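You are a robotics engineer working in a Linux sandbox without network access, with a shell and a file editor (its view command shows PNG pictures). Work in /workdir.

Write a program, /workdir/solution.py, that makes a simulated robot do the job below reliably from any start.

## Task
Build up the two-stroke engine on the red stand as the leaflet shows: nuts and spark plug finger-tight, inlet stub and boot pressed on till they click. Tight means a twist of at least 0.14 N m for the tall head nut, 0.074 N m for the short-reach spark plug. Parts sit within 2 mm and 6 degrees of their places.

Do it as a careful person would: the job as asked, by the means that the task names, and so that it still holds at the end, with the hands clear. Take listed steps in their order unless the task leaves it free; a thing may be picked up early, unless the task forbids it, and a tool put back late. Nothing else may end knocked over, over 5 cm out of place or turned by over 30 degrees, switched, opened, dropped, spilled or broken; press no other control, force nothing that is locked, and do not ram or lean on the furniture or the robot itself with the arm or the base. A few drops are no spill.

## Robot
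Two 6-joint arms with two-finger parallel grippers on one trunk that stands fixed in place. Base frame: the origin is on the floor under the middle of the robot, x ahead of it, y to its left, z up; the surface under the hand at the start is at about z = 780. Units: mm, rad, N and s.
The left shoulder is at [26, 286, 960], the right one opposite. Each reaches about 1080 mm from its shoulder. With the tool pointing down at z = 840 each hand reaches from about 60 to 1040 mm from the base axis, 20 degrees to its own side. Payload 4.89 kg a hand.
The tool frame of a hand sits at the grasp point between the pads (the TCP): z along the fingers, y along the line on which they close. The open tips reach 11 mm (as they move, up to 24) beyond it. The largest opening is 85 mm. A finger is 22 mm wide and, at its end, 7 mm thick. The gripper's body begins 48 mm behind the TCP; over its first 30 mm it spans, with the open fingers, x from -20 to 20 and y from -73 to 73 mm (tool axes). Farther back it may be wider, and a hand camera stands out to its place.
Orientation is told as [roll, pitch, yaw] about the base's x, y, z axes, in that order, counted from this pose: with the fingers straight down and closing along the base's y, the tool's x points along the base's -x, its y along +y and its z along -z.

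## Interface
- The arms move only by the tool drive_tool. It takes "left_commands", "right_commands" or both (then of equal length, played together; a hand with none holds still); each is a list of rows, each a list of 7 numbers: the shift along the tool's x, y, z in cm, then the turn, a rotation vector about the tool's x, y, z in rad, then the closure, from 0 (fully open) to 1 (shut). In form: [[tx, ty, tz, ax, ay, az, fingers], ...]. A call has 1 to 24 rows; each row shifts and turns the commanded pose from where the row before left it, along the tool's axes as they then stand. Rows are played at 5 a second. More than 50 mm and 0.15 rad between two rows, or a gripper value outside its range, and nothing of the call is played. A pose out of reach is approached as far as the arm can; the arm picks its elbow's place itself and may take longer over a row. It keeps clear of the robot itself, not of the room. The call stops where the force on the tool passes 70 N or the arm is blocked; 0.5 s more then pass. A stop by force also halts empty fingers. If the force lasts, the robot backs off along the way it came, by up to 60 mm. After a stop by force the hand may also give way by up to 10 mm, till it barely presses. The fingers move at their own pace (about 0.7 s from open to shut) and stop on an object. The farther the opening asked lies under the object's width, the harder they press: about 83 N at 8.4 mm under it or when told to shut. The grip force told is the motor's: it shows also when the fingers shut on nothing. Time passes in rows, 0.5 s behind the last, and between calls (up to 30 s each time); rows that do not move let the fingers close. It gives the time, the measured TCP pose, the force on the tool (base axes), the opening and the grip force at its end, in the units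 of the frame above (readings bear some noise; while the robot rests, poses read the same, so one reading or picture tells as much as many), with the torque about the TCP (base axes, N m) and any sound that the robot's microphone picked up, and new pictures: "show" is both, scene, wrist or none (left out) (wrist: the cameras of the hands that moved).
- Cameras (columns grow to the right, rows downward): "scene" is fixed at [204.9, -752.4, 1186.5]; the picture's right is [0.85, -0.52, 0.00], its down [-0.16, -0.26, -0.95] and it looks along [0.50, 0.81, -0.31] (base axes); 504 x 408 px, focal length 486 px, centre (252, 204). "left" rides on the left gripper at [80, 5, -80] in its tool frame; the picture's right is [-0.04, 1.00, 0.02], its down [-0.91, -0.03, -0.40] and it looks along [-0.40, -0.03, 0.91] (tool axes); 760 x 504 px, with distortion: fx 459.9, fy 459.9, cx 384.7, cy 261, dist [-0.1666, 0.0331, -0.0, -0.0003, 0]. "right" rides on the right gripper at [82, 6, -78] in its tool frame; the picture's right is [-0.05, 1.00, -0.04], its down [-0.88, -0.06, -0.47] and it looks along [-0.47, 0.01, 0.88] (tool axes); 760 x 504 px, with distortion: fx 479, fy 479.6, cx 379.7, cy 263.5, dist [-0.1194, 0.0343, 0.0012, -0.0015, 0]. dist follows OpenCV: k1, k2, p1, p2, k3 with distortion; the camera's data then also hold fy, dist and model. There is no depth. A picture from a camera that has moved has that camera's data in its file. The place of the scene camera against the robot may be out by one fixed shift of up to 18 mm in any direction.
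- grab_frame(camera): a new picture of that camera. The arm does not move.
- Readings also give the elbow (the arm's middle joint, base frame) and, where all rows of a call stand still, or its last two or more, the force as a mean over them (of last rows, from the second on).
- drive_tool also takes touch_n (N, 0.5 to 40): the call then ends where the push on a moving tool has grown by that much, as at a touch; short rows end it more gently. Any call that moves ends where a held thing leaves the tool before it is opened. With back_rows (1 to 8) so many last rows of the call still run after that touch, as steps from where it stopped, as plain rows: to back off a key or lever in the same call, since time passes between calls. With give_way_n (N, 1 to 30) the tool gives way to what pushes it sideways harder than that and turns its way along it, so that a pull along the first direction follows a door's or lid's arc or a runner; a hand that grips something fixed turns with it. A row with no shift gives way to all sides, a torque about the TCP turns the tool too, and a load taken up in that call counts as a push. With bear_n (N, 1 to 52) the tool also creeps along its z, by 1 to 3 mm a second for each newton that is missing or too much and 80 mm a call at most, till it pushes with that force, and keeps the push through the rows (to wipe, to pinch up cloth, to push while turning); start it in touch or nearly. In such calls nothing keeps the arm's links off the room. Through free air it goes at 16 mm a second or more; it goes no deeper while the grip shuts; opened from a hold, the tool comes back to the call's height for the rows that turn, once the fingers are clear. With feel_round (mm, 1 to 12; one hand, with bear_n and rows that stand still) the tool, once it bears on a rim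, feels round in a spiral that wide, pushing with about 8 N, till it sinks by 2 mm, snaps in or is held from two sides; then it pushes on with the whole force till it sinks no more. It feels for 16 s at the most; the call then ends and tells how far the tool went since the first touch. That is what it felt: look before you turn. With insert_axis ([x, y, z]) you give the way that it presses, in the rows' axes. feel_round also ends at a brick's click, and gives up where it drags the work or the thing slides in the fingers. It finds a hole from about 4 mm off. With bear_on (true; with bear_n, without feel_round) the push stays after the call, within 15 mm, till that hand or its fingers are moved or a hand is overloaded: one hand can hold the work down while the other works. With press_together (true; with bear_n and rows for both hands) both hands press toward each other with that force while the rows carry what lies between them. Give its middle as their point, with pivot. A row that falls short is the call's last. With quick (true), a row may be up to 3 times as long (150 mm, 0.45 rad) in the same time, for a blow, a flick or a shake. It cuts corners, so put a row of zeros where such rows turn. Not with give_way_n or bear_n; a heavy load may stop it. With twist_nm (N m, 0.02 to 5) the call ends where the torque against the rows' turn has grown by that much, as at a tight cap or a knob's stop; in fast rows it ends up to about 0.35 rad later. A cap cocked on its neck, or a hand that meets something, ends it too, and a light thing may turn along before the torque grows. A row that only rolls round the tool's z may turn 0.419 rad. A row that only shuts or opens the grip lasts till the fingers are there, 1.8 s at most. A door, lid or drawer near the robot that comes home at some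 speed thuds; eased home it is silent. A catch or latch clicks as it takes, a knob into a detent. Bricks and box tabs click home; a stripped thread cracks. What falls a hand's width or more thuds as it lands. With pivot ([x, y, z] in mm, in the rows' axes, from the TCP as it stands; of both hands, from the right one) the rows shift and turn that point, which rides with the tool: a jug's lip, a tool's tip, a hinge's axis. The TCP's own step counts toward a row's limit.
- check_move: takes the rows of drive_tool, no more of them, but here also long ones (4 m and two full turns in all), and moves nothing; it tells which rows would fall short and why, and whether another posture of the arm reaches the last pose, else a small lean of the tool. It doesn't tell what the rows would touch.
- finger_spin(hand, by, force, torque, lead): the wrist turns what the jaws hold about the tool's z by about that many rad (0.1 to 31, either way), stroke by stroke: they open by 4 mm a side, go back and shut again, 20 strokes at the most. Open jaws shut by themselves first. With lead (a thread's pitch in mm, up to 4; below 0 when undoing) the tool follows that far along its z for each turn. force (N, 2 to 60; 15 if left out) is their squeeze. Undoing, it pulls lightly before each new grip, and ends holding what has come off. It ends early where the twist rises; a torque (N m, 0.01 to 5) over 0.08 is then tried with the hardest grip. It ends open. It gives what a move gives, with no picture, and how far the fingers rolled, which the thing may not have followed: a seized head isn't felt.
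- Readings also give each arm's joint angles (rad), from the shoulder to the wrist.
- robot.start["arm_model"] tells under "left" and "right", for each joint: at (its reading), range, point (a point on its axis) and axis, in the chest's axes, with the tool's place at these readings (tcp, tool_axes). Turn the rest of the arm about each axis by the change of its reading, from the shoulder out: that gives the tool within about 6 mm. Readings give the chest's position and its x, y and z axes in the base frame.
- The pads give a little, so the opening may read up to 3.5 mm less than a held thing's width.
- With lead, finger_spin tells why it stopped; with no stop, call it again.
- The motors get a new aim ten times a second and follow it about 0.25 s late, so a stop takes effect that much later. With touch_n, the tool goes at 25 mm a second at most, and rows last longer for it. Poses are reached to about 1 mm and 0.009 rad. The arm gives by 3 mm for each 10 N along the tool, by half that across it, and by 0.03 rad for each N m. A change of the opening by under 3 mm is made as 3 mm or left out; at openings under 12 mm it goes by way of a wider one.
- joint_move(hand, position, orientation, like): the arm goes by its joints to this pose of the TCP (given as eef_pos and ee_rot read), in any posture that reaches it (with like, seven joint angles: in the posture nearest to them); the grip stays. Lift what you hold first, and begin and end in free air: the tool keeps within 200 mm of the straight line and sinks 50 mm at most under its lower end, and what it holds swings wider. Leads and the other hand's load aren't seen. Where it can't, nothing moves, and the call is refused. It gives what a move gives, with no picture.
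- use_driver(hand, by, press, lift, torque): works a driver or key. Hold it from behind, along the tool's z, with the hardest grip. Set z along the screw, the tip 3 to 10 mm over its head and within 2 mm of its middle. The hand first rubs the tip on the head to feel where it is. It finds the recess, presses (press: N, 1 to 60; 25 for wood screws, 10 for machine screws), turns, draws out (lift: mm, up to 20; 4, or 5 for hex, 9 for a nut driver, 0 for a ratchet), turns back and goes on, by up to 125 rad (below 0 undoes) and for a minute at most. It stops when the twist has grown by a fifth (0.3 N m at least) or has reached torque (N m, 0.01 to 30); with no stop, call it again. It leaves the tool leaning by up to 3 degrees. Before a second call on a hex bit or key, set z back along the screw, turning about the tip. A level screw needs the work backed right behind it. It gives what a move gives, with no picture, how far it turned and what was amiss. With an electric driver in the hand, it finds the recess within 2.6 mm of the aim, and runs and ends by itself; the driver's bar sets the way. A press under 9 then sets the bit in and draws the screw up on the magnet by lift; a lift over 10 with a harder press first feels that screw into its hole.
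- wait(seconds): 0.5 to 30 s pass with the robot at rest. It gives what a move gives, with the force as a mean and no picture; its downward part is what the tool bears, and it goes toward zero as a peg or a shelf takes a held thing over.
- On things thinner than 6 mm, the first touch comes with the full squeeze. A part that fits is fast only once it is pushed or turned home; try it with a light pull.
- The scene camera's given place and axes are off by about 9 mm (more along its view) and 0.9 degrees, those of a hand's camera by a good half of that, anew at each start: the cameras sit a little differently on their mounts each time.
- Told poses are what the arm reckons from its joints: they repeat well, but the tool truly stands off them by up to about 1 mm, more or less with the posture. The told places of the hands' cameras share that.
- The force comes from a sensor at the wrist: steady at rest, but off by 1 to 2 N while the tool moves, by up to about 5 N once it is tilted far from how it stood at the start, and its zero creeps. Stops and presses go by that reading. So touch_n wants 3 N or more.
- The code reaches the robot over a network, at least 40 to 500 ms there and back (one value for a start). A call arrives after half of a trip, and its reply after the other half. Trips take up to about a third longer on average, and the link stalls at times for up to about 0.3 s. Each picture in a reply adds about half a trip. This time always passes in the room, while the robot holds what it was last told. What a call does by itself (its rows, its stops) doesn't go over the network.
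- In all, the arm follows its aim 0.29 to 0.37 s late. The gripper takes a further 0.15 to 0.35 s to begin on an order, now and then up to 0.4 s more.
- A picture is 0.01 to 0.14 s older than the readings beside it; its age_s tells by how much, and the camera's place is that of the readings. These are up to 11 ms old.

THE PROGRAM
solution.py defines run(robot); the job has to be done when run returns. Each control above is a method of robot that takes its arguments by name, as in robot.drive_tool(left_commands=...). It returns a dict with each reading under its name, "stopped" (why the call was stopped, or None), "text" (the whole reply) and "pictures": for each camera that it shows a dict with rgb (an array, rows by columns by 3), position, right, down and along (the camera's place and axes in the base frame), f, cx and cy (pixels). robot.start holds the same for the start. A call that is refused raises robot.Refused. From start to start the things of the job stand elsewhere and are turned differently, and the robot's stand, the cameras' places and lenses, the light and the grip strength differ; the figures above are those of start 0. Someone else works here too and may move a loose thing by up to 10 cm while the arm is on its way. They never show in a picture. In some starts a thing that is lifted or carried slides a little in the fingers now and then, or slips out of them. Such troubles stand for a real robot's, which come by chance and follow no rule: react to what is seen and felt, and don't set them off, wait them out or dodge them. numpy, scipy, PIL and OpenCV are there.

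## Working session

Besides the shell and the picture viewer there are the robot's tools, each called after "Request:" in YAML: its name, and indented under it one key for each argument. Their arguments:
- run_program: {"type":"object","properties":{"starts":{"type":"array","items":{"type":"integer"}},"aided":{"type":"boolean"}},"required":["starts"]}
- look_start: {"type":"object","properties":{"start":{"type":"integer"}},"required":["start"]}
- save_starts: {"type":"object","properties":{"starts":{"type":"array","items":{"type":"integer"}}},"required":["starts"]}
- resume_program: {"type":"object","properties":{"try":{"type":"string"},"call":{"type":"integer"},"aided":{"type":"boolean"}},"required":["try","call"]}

Start 0 reads:
time_s: 0.0
left_eef_pos: [536.9, 161.0, 1141.1]
left_ee_rot: [0.0, 0.0, -0.002]
left_force: [-0.2, -0.1, 0.1]
left_wrist_torque: [0.01, -0.04, -0.01]
left_width: 85.3
left_finger_force: 0.0
left_joint angles: [0.248, 0.079, 0.0, 1.492, 1.573, 1.571, 0.246]
left_elbow: [90.9, 404.8, 1384.1]
right_eef_pos: [564.5, -417.0, 1160.1]
right_ee_rot: [0.0, 0.0, 0.0]
right_force: [0.0, -0.2, 0.0]
right_wrist_torque: [0.02, -0.01, 0.0]
right_width: 85.3
right_finger_force: 0.1
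right_joint angles: [-0.264, -0.012, 0.0, 1.538, 1.525, 1.571, -0.264]
right_elbow: [57.1, -412.0, 1385.0]
chest position: [0.0, 0.0, 960.1]
chest axes: [[1.0, 0.0001, 0.0], [-0.0001, 1.0, 0.0], [0.0, 0.0, 1.0]]
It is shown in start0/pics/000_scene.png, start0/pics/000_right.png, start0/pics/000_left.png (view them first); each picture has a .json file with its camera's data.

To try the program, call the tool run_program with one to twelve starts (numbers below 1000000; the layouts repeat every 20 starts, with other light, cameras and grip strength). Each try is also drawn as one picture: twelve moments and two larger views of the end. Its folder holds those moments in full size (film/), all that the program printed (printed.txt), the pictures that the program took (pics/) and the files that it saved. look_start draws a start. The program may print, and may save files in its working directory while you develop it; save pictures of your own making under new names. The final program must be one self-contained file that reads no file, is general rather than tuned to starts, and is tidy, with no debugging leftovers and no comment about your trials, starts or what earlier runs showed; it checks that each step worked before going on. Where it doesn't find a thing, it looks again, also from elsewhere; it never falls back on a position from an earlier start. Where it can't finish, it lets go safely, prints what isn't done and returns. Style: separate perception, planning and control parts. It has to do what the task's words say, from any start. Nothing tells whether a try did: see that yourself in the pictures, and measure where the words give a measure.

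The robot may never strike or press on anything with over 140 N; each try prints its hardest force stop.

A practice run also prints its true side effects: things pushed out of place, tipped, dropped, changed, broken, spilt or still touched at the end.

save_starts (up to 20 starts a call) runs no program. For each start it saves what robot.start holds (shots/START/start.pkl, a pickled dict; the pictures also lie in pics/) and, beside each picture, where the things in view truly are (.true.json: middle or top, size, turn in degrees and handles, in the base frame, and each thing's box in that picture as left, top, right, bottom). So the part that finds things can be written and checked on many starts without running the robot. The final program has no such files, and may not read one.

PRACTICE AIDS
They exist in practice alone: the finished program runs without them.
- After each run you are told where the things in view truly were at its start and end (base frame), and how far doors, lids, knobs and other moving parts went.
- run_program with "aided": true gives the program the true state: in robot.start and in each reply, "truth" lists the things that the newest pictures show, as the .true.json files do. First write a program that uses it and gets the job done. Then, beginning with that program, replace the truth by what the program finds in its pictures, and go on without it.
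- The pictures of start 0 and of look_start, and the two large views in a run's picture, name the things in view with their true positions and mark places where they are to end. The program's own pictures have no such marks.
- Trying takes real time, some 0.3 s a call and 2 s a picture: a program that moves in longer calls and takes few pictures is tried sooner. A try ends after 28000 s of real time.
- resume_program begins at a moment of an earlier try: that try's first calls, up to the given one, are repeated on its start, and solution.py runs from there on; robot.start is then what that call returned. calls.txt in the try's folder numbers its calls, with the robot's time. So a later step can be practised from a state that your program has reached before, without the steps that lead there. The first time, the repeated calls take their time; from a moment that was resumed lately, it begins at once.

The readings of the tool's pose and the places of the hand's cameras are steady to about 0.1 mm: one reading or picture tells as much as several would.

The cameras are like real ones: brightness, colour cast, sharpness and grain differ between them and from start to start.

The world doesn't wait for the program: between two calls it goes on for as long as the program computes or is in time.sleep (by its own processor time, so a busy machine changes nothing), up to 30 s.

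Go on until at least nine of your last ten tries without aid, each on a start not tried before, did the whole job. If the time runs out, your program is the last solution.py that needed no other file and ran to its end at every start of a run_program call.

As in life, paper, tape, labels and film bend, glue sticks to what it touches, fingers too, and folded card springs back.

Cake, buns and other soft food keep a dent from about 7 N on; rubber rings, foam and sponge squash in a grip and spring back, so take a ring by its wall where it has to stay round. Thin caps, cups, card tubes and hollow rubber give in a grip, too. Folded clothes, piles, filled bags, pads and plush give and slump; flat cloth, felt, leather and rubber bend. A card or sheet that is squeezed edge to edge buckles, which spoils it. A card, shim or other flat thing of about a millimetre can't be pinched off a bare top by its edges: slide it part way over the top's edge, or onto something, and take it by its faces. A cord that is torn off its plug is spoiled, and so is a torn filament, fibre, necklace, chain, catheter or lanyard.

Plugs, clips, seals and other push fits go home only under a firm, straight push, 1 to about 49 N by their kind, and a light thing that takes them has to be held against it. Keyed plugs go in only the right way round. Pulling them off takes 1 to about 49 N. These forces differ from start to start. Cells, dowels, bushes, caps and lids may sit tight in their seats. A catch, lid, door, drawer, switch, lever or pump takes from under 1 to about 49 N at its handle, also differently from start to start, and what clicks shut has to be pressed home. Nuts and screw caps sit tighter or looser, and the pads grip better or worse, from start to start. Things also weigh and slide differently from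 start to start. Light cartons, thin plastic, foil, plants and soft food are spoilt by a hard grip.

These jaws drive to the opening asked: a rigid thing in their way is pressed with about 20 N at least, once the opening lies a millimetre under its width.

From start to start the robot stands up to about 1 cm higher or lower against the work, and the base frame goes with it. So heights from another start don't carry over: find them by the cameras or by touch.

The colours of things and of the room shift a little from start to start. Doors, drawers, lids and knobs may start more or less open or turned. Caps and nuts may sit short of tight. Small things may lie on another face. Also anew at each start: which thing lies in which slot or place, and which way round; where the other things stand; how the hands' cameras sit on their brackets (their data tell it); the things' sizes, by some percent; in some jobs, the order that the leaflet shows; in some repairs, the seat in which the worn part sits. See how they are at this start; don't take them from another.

```bash
cd /workdir; ls -laR . | head -50; cat start0/pics/*.json; nproc; free -g; python3 -c "import cv2,scipy,numpy;print(cv2.__version__,scipy.__version__,numpy.__version__)"; pip list 2>/dev/null
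```

```text
.:
total 16
drwxr-xr-x  4 agent agent 4096 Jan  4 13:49 .
drwxr-xr-x 22 root  root  4096 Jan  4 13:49 ..
drwxr-xr-x  2 agent agent 4096 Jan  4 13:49 pics
drwxr-xr-x  3 agent agent 4096 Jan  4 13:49 start0

./pics:
total 8
drwxr-xr-x 2 agent agent 4096 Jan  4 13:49 .
drwxr-xr-x 4 agent agent 4096 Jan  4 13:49 ..

./start0:
total 12
drwxr-xr-x 3 agent agent 4096 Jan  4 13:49 .
drwxr-xr-x 4 agent agent 4096 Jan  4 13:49 ..
drwxr-xr-x 2 agent agent 4096 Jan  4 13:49 pics

./start0/pics:
total 1412
drwxr-xr-x 2 agent agent   4096 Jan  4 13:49 .
drwxr-xr-x 3 agent agent   4096 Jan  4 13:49 ..
-rw-r--r-- 1 agent agent    275 Jan  1  1970 000_left.json
-rw-r--r-- 1 agent agent 527398 Jan  1  1970 000_left.png
-rw-r--r-- 1 agent agent    272 Jan  1  1970 000_right.json
-rw-r--r-- 1 agent agent 556592 Jan  1  1970 000_right.png
-rw-r--r-- 1 agent agent    196 Jan  1  1970 000_scene.json
-rw-r--r-- 1 agent agent 339073 Jan  1  1970 000_scene.png
{"position": [456.3, 165.4, 1221.6], "right": [0.0359, 0.9993, -0.0153], "down": [0.9148, -0.0267, 0.4029], "along": [0.4023, -0.0284, -0.9151], "f": 459.9, "cx": 384.7, "cy": 261.0, "fy": 459.9, "dist": [-0.1666, 0.0331, -0.0, -0.0003, 0], "model": "radial", "age_s": 0.106}{"position": [482.9, -411.8, 1237.3], "right": [0.0491, 0.998, 0.0419], "down": [0.88, -0.063, 0.4707], "along": [0.4723, 0.0138, -0.8814], "f": 479.0, "cx": 379.7, "cy": 263.5, "fy": 479.6, "dist": [-0.1194, 0.0343, 0.0012, -0.0015, 0], "model": "radial", "age_s": 0.097}{"position": [204.9, -752.4, 1186.5], "right": [0.8512, -0.5249, 0.0], "down": [-0.1607, -0.2607, -0.952], "along": [0.4997, 0.8103, -0.3062], "f": 486.2, "cx": 252.0, "cy": 204.0, "age_s": 0.124}2
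               total        used        free      shared  buff/cache   available
Mem:               3           0           3           0           0           3
Swap:              0           0           0
4.12.0 1.16.1 2.3.5
```

View /workdir/start0/pics/000_scene.png

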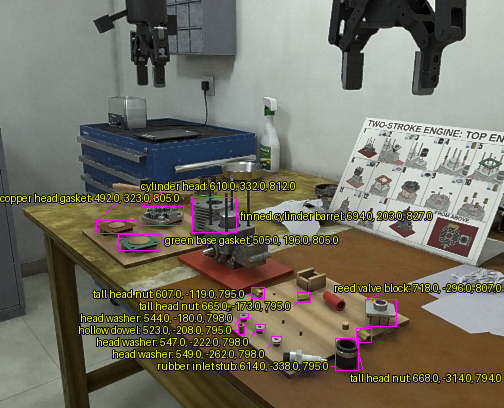

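View /workdir/start0/pics/000_right.png

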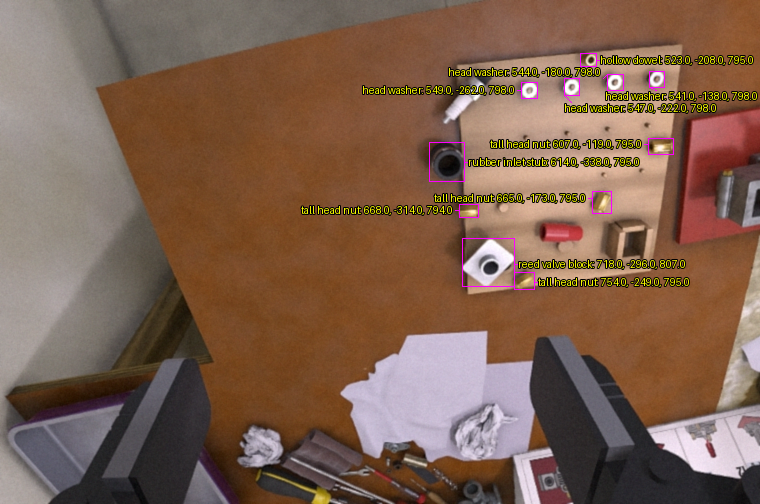

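View /workdir/start0/pics/000_left.png

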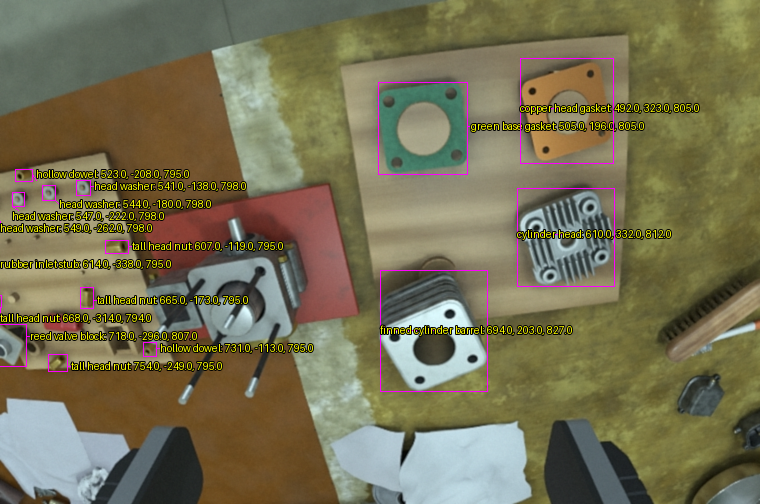

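Request:
save_starts:
  starts: [0,1,2,3,4,5,6,7,8,9,10,11,12,13,14,15,16,17,18,19]

```text
shots/0: start.pkl, pics/000_scene.true.json, pics/000_right.true.json, pics/000_left.true.json
shots/1: start.pkl, pics/000_scene.true.json, pics/000_right.true.json, pics/000_left.true.json
shots/2: start.pkl, pics/000_scene.true.json, pics/000_right.true.json, pics/000_left.true.json
shots/3: start.pkl, pics/000_scene.true.json, pics/000_right.true.json, pics/000_left.true.json
shots/4: start.pkl, pics/000_scene.true.json, pics/000_right.true.json, pics/000_left.true.json
shots/5: start.pkl, pics/000_scene.true.json, pics/000_right.true.json, pics/000_left.true.json
shots/6: start.pkl, pics/000_scene.true.json, pics/000_right.true.json, pics/000_left.true.json
shots/7: start.pkl, pics/000_scene.true.json, pics/000_right.true.json, pics/000_left.true.json
shots/8: start.pkl, pics/000_scene.true.json, pics/000_right.true.json, pics/000_left.true.json
shots/9: start.pkl, pics/000_scene.true.json, pics/000_right.true.json, pics/000_left.true.json
shots/10: start.pkl, pics/000_scene.true.json, pics/000_right.true.json, pics/000_left.true.json
shots/11: start.pkl, pics/000_scene.true.json, pics/000_right.true.json, pics/000_left.true.json
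shots/12: start.pkl, pics/000_scene.true.json, pics/000_right.true.json, pics/000_left.true.json
shots/13: start.pkl, pics/000_scene.true.json, pics/000_right.true.json, pics/000_left.true.json
shots/14: start.pkl, pics/000_scene.true.json, pics/000_right.true.json, pics/000_left.true.json
shots/15: start.pkl, pics/000_scene.true.json, pics/000_right.true.json, pics/000_left.true.json
shots/16: start.pkl, pics/000_scene.true.json, pics/000_right.true.json, pics/000_left.true.json
shots/17: start.pkl, pics/000_scene.true.json, pics/000_right.true.json, pics/000_left.true.json
shots/18: start.pkl, pics/000_scene.true.json, pics/000_right.true.json, pics/000_left.true.json
shots/19: start.pkl, pics/000_scene.true.json, pics/000_right.true.json, pics/000_left.true.json
```

```bash
cd /workdir; ls -la shots/0 shots/0/pics; for c in scene right left; do cat shots/0/pics/000_$c.true.json; echo; done; python3 -c "
import pickle
d=pickle.load(open('shots/0/start.pkl','rb'))
for k,v in d.items():
    if k=='pictures':
        for c,p in v.items(): print(c,{a:(b if a!='rgb' else b.shape) for a,b in p.items()})
    else: print(k,':',v)
"
```

```text
shots/0:
total 2864
drwxr-xr-x  3 agent agent    4096 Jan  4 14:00 .
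drwxr-xr-x 22 agent agent    4096 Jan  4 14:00 ..
drwxr-xr-x  2 agent agent    4096 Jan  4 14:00 pics
-rw-r--r--  1 agent agent 2919970 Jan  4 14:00 start.pkl

shots/0/pics:
total 1420
drwxr-xr-x 2 agent agent   4096 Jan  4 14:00 .
drwxr-xr-x 3 agent agent   4096 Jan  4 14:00 ..
-rw-r--r-- 1 agent agent    275 Jan  1  1970 000_left.json
-rw-r--r-- 1 agent agent 518799 Jan  1  1970 000_left.png
-rw-r--r-- 1 agent agent   2782 Jan  1  1970 000_left.true.json
-rw-r--r-- 1 agent agent    272 Jan  1  1970 000_right.json
-rw-r--r-- 1 agent agent 569105 Jan  1  1970 000_right.png
-rw-r--r-- 1 agent agent   2645 Jan  1  1970 000_right.true.json
-rw-r--r-- 1 agent agent    196 Jan  1  1970 000_scene.json
-rw-r--r-- 1 agent agent 329218 Jan  1  1970 000_scene.png
-rw-r--r-- 1 agent agent   2712 Jan  1  1970 000_scene.true.json
{"time_s": 0.0, "things": [{"name": "reed valve block", "centre": [718.0, -296.0, 807.0], "size": [38.0, 43.0, 38.0], "yaw": 49.0, "tilt": 0, "foot_top_z": [788.0, 826.0], "box": [365, 299, 396, 326]}, {"name": "green base gasket", "centre": [505.0, 196.0, 805.0], "size": [72.0, 72.0, 1.0], "yaw": -84.0, "tilt": 0, "foot_top_z": [804.0, 806.0], "box": [118, 234, 161, 250]}, {"name": "finned cylinder barrel", "centre": [694.0, 203.0, 827.0], "size": [79.0, 92.0, 75.0], "yaw": 115.0, "tilt": 0, "foot_top_z": [790.0, 864.0], "box": [192, 197, 236, 232]}, {"name": "copper head gasket", "centre": [492.0, 323.0, 805.0], "size": [72.0, 72.0, 1.0], "yaw": -73.0, "tilt": 0, "foot_top_z": [805.0, 805.0], "box": [96, 220, 137, 233]}, {"name": "cylinder head", "centre": [610.0, 332.0, 812.0], "size": [79.0, 79.0, 23.0], "yaw": -160.0, "tilt": 0, "foot_top_z": [800.0, 823.0], "box": [141, 206, 183, 225]}, {"name": "hollow dowel", "centre": [523.0, -208.0, 795.0], "size":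 [9.0, 9.0, 13.0], "yaw": -127.0, "tilt": 0, "foot_top_z": [788.0, 802.0], "box": [238, 323, 244, 334]}, {"name": "head washer", "centre": [541.0, -138.0, 798.0], "size": [14.0, 14.0, 2.0], "yaw": 108.0, "tilt": 0, "foot_top_z": [797.0, 798.0]}, {"name": "hollow dowel", "centre": [731.0, -113.0, 795.0], "size": [9.0, 9.0, 13.0], "yaw": -176.0, "tilt": 0, "foot_top_z": [788.0, 802.0]}, {"name": "head washer", "centre": [544.0, -180.0, 798.0], "size": [14.0, 14.0, 2.0], "yaw": 67.0, "tilt": 0, "foot_top_z": [797.0, 798.0], "box": [239, 313, 248, 318]}, {"name": "head washer", "centre": [547.0, -222.0, 798.0], "size": [14.0, 14.0, 2.0], "yaw": 98.0, "tilt": 0, "foot_top_z": [797.0, 798.0], "box": [255, 324, 265, 330]}, {"name": "head washer", "centre": [549.0, -262.0, 798.0], "size": [14.0, 14.0, 2.0], "yaw": 91.0, "tilt": 0, "foot_top_z": [797.0, 798.0], "box": [271, 336, 281, 343]}, {"name": "rubber inlet stub", "centre": [614.0, -338.0, 795.0], "size": [29.0, 29.0, 30.0], "yaw": 27.0, "tilt": 0, "foot_top_z": [780.0, 810.0], "box": [335, 338, 358, 370]}, {"name": "tall head nut", "centre": [668.0, -314.0, 794.0], "size": [13.0, 13.0, 19.0], "yaw": -6.0, "tilt": 95, "foot_top_z": [785.0, 804.0], "box": [356, 328, 371, 342]}, {"name": "tall head nut", "centre": [607.0, -119.0, 795.0], "size": [13.0, 13.0, 19.0], "yaw": -170.0, "tilt": 93, "foot_top_z": [785.0, 804.0], "box": [251, 287, 264, 298]}, {"name": "tall head nut", "centre": [754.0, -249.0, 795.0], "size": [13.0, 13.0, 19.0], "yaw": -152.0, "tilt": 93, "foot_top_z": [785.0, 804.0]}, {"name": "tall head nut", "centre": [665.0, -173.0, 795.0], "size": [13.0, 13.0, 19.0], "yaw": -114.0, "tilt": 93, "foot_top_z": [785.0, 804.0], "box": [297, 292, 310, 302]}]}
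{"time_s": 0.0, "things": [{"name": "reed valve block", "centre": [718.0, -296.0, 807.0], "size": [38.0, 43.0, 38.0], "yaw": 49.0, "tilt": 0, "foot_top_z": [788.0, 826.0], "box": [462, 238, 514, 286]}, {"name": "green base gasket", "centre": [505.0, 196.0, 805.0], "size": [72.0, 72.0, 1.0], "yaw": -84.0, "tilt": 0, "foot_top_z": [804.0, 806.0]}, {"name": "finned cylinder barrel", "centre": [694.0, 203.0, 827.0], "size": [79.0, 92.0, 75.0], "yaw": 115.0, "tilt": 0, "foot_top_z": [790.0, 864.0]}, {"name": "copper head gasket", "centre": [492.0, 323.0, 805.0], "size": [72.0, 72.0, 1.0], "yaw": -73.0, "tilt": 0, "foot_top_z": [805.0, 805.0]}, {"name": "cylinder head", "centre": [610.0, 332.0, 812.0], "size": [79.0, 79.0, 23.0], "yaw": -160.0, "tilt": 0, "foot_top_z": [800.0, 823.0]}, {"name": "hollow dowel", "centre": [523.0, -208.0, 795.0], "size": [9.0, 9.0, 13.0], "yaw": -127.0, "tilt": 0, "foot_top_z": [788.0, 802.0], "box": [580, 53, 596, 66]}, {"name": "head washer", "centre": [541.0, -138.0, 798.0], "size": [14.0, 14.0, 2.0], "yaw": 108.0, "tilt": 0, "foot_top_z": [797.0, 798.0], "box": [649, 71, 664, 87]}, {"name": "hollow dowel", "centre": [731.0, -113.0, 795.0], "size": [9.0, 9.0, 13.0], "yaw": -176.0, "tilt": 0, "foot_top_z": [788.0, 802.0]}, {"name": "head washer", "centre": [544.0, -180.0, 798.0], "size": [14.0, 14.0, 2.0], "yaw": 67.0, "tilt": 0, "foot_top_z": [797.0, 798.0], "box": [607, 74, 623, 90]}, {"name": "head washer", "centre": [547.0, -222.0, 798.0], "size": [14.0, 14.0, 2.0], "yaw": 98.0, "tilt": 0, "foot_top_z": [797.0, 798.0], "box": [564, 78, 579, 95]}, {"name": "head washer", "centre": [549.0, -262.0, 798.0], "size": [14.0, 14.0, 2.0], "yaw": 91.0, "tilt": 0, "foot_top_z": [797.0, 798.0], "box": [521, 82, 537, 98]}, {"name": "rubber inlet stub",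 "centre": [614.0, -338.0, 795.0], "size": [29.0, 29.0, 30.0], "yaw": 27.0, "tilt": 0, "foot_top_z": [780.0, 810.0], "box": [429, 142, 464, 181]}, {"name": "tall head nut", "centre": [668.0, -314.0, 794.0], "size": [13.0, 13.0, 19.0], "yaw": -6.0, "tilt": 95, "foot_top_z": [785.0, 804.0], "box": [459, 204, 478, 217]}, {"name": "tall head nut", "centre": [607.0, -119.0, 795.0], "size": [13.0, 13.0, 19.0], "yaw": -170.0, "tilt": 93, "foot_top_z": [785.0, 804.0], "box": [648, 138, 673, 154]}, {"name": "tall head nut", "centre": [754.0, -249.0, 795.0], "size": [13.0, 13.0, 19.0], "yaw": -152.0, "tilt": 93, "foot_top_z": [785.0, 804.0], "box": [514, 272, 534, 289]}, {"name": "tall head nut", "centre": [665.0, -173.0, 795.0], "size": [13.0, 13.0, 19.0], "yaw": -114.0, "tilt": 93, "foot_top_z": [785.0, 804.0], "box": [592, 191, 611, 213]}]}
{"time_s": 0.0, "things": [{"name": "reed valve block", "centre": [718.0, -296.0, 807.0], "size": [38.0, 43.0, 38.0], "yaw": 49.0, "tilt": 0, "foot_top_z": [788.0, 826.0], "box": [-12, 324, 26, 366]}, {"name": "green base gasket", "centre": [505.0, 196.0, 805.0], "size": [72.0, 72.0, 1.0], "yaw": -84.0, "tilt": 0, "foot_top_z": [804.0, 806.0], "box": [378, 82, 467, 174]}, {"name": "finned cylinder barrel", "centre": [694.0, 203.0, 827.0], "size": [79.0, 92.0, 75.0], "yaw": 115.0, "tilt": 0, "foot_top_z": [790.0, 864.0], "box": [380, 270, 487, 391]}, {"name": "copper head gasket", "centre": [492.0, 323.0, 805.0], "size": [72.0, 72.0, 1.0], "yaw": -73.0, "tilt": 0, "foot_top_z": [805.0, 805.0], "box": [520, 58, 613, 163]}, {"name": "cylinder head", "centre": [610.0, 332.0, 812.0], "size": [79.0, 79.0, 23.0], "yaw": -160.0, "tilt": 0, "foot_top_z": [800.0, 823.0], "box": [517, 188, 614, 286]}, {"name": "hollow dowel", "centre": [523.0, -208.0,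 795.0], "size": [9.0, 9.0, 13.0], "yaw": -127.0, "tilt": 0, "foot_top_z": [788.0, 802.0], "box": [15, 169, 32, 181]}, {"name": "head washer", "centre": [541.0, -138.0, 798.0], "size": [14.0, 14.0, 2.0], "yaw": 108.0, "tilt": 0, "foot_top_z": [797.0, 798.0], "box": [76, 180, 90, 195]}, {"name": "hollow dowel", "centre": [731.0, -113.0, 795.0], "size": [9.0, 9.0, 13.0], "yaw": -176.0, "tilt": 0, "foot_top_z": [788.0, 802.0], "box": [143, 342, 156, 356]}, {"name": "head washer", "centre": [544.0, -180.0, 798.0], "size": [14.0, 14.0, 2.0], "yaw": 67.0, "tilt": 0, "foot_top_z": [797.0, 798.0], "box": [42, 185, 55, 200]}, {"name": "head washer", "centre": [547.0, -222.0, 798.0], "size": [14.0, 14.0, 2.0], "yaw": 98.0, "tilt": 0, "foot_top_z": [797.0, 798.0], "box": [12, 192, 24, 206]}, {"name": "head washer", "centre": [549.0, -262.0, 798.0], "size": [14.0, 14.0, 2.0], "yaw": 91.0, "tilt": 0, "foot_top_z": [797.0, 798.0], "box": [-17, 196, -5, 210]}, {"name": "rubber inlet stub", "centre": [614.0, -338.0, 795.0], "size": [29.0, 29.0, 30.0], "yaw": 27.0, "tilt": 0, "foot_top_z": [780.0, 810.0], "box": [-27, 256, -23, 268]}, {"name": "tall head nut", "centre": [668.0, -314.0, 794.0], "size": [13.0, 13.0, 19.0], "yaw": -6.0, "tilt": 95, "foot_top_z": [785.0, 804.0], "box": [-19, 295, 1, 307]}, {"name": "tall head nut", "centre": [607.0, -119.0, 795.0], "size": [13.0, 13.0, 19.0], "yaw": -170.0, "tilt": 93, "foot_top_z": [785.0, 804.0], "box": [105, 240, 128, 253]}, {"name": "tall head nut", "centre": [754.0, -249.0, 795.0], "size": [13.0, 13.0, 19.0], "yaw": -152.0, "tilt": 93, "foot_top_z": [785.0, 804.0], "box": [48, 354, 67, 371]}, {"name": "tall head nut", "centre": [665.0, -173.0, 795.0], "size": [13.0, 13.0, 19.0], "yaw": -114.0, "tilt": 93, "foot_top_z": [785.0, 804.0], "box":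 [80, 287, 93, 308]}]}
stopped : None
text : time_s: 0.0
left_eef_pos: [536.9, 161.0, 1141.1]
left_ee_rot: [0.0, 0.0, -0.002]
left_force: [-0.2, -0.1, 0.1]
left_wrist_torque: [0.01, -0.04, -0.01]
left_width: 85.3
left_finger_force: 0.0
left_joint angles: [0.248, 0.079, 0.0, 1.492, 1.573, 1.571, 0.246]
left_elbow: [90.9, 404.8, 1384.1]
right_eef_pos: [564.5, -417.0, 1160.1]
right_ee_rot: [0.0, 0.0, 0.0]
right_force: [0.0, -0.2, 0.0]
right_wrist_torque: [0.02, -0.01, 0.0]
right_width: 85.3
right_finger_force: 0.1
right_joint angles: [-0.264, -0.012, 0.0, 1.538, 1.525, 1.571, -0.264]
right_elbow: [57.1, -412.0, 1385.0]
chest position: [0.0, 0.0, 960.1]
chest axes: [[1.0, 0.0001, 0.0], [-0.0001, 1.0, 0.0], [0.0, 0.0, 1.0]]
time_s : 0.0
left_eef_pos : [536.9, 161.0, 1141.1]
left_ee_rot : [0.0, 0.0, -0.002]
left_force : [-0.2, -0.1, 0.1]
left_wrist_torque : [0.01, -0.04, -0.01]
left_width : 85.3
left_finger_force : 0.0
left_joint angles : [0.248, 0.079, 0.0, 1.492, 1.573, 1.571, 0.246]
left_elbow : [90.9, 404.8, 1384.1]
right_eef_pos : [564.5, -417.0, 1160.1]
right_ee_rot : [0.0, 0.0, 0.0]
right_force : [0.0, -0.2, 0.0]
right_wrist_torque : [0.02, -0.01, 0.0]
right_width : 85.3
right_finger_force : 0.1
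right_joint angles : [-0.264, -0.012, 0.0, 1.538, 1.525, 1.571, -0.264]
right_elbow : [57.1, -412.0, 1385.0]
chest position : [0.0, 0.0, 960.1]
chest axes : [[1.0, 0.0001, 0.0], [-0.0001, 1.0, 0.0], [0.0, 0.0, 1.0]]
scene {'position': array([ 204.9, -752.4, 1186.5]), 'right': array([ 0.8512, -0.5249,  0.    ]), 'down': array([-0.1607, -0.2607, -0.952 ]), 'along': array([ 0.4997,  0.8103, -0.3062]), 'f': 486.2, 'cx': 252.0, 'cy': 204.0, 'age_s': 0.124, 'rgb': (408, 504, 3)}
right {'position': array([ 482.9, -411.8, 1237.3]), 'right': array([0.0491, 0.998 , 0.0419]), 'down': array([ 0.88  , -0.063 ,  0.4707]), 'along': array([ 0.4723,  0.0138, -0.8814]), 'f': 479.0, 'cx': 379.7, 'cy': 263.5, 'fy': 479.6, 'dist': array([-0.1194,  0.0343,  0.0012, -0.0015,  0.    ]), 'model': 'radial', 'age_s': 0.097, 'rgb': (504, 760, 3)}
left {'position': array([ 456.3,  165.4, 1221.6]), 'right': array([ 0.0359,  0.9993, -0.0153]), 'down': array([ 0.9148, -0.0267,  0.4029]), 'along': array([ 0.4023, -0.0284, -0.9151]), 'f': 459.9, 'cx': 384.7, 'cy': 261.0, 'fy': 459.9, 'dist': array([-0.1666,  0.0331, -0.    , -0.0003,  0.    ]), 'model': 'radial', 'age_s': 0.106, 'rgb': (504, 760, 3)}
arm_model : {'left': {'at': [0.24784, 0.07941, 0.00017, 1.49261, 1.57237, 1.56992, 0.24662], 'range': [[-2.96706, 2.96706], [-1.65806, 1.95477], [0.0, 0.0], [0.03491, 2.86234], [-1.15192, 4.76475], [-2.96706, 2.96706], [-3.05433, 3.05433]], 'point': [[60.0, 420.0, 0.0], [26.1, 286.2, 0.0], [26.1, 286.2, 0.0], [91.0, 404.9, 423.7], [471.0, 308.8, 423.2], [439.8, 185.7, 423.2], [536.8, 161.1, 323.2]], 'axis': [[0.0, 0.0, -1.0], [0.2453, 0.9694, 0.0], [0.0, 0.0, 0.0], [0.2453, 0.9694, 0.0], [-0.2453, -0.9694, 0.0], [0.9695, -0.2453, 0.0004], [-0.0002, 0.0009, 1.0]], 'slides': [False, False, False, False, False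, False, False], 'tcp': [536.8, 160.9, 181.2], 'tool_axes': [[-1.0, 0.0011, -0.0002], [0.0011, 1.0, -0.0009], [0.0002, -0.0009, -1.0]]}, 'right': {'at': [-0.26302, -0.01204, 0.0, 1.53833, 1.52594, 1.57132, -0.26354], 'range': [[-2.96706, 2.96706], [-1.65806, 1.95477], [0.0, 0.0], [0.03491, 2.86234], [-1.15192, 4.76475], [-2.96706, 2.96706], [-3.05433, 3.05433]], 'point': [[60.0, -420.0, 0.0], [95.9, -286.7, 0.0], [95.9, -286.7, 0.0], [56.9, -411.9, 425.0], [435.0, -513.7, 442.4], [468.0, -391.1, 442.4], [564.5, -417.1, 342.4]], 'axis': [[0.0, 0.0, 1.0], [0.26, 0.9656, 0.0], [0.0, 0.0, 0.0], [0.26, 0.9656, 0.0], [-0.26, -0.9656, 0.0], [-0.9656, 0.26, 0.0004], [-0.0005, -0.0005, -1.0]], 'slides': [False, False, False, False, False, False, False], 'tcp': [564.5, -417.2, 200.3], 'tool_axes': [[-1.0, -0.0006, 0.0005], [-0.0006, 1.0, -0.0005], [-0.0005, -0.0005, -1.0]]}}
```

```bash
cd /workdir; mkdir -p v; cat > mont.py <<'E'
import sys,cv2,numpy as np
def mont(ims,cols,out=None):
    h=max(i.shape[0] for i in ims);w=max(i.shape[1] for i in ims)
    rows=(len(ims)+cols-1)//cols
    M=np.zeros((rows*h,cols*w,3),np.uint8)
    for k,i in enumerate(ims):
        if i.ndim==2:i=np.dstack([i]*3)
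        M[k//cols*h:k//cols*h+i.shape[0],k%cols*w:k%cols*w+i.shape[1]]=i
    if out: cv2.imwrite(out,M)
    return M
if __name__=='__main__':
    mont([cv2.imread(f) for f in sys.argv[3:]],int(sys.argv[2]),sys.argv[1])
E
python3 mont.py v/a.png 2 shots/{1,2,3}/pics/000_{right,left}.png
python3 mont.py v/b.png 2 shots/{4,5,6}/pics/000_{right,left}.png
python3 mont.py v/c.png 4 shots/{0,1,2,3,4,5,6,7,8,9,10,11}/pics/000_scene.png
python3 -c "
import cv2
i=cv2.imread('shots/0/pics/000_scene.png');cv2.imwrite('v/d.png',cv2.resize(i,None,fx=3,fy=3,interpolation=cv2.INTER_CUBIC))"
```

```text
(no output)
```

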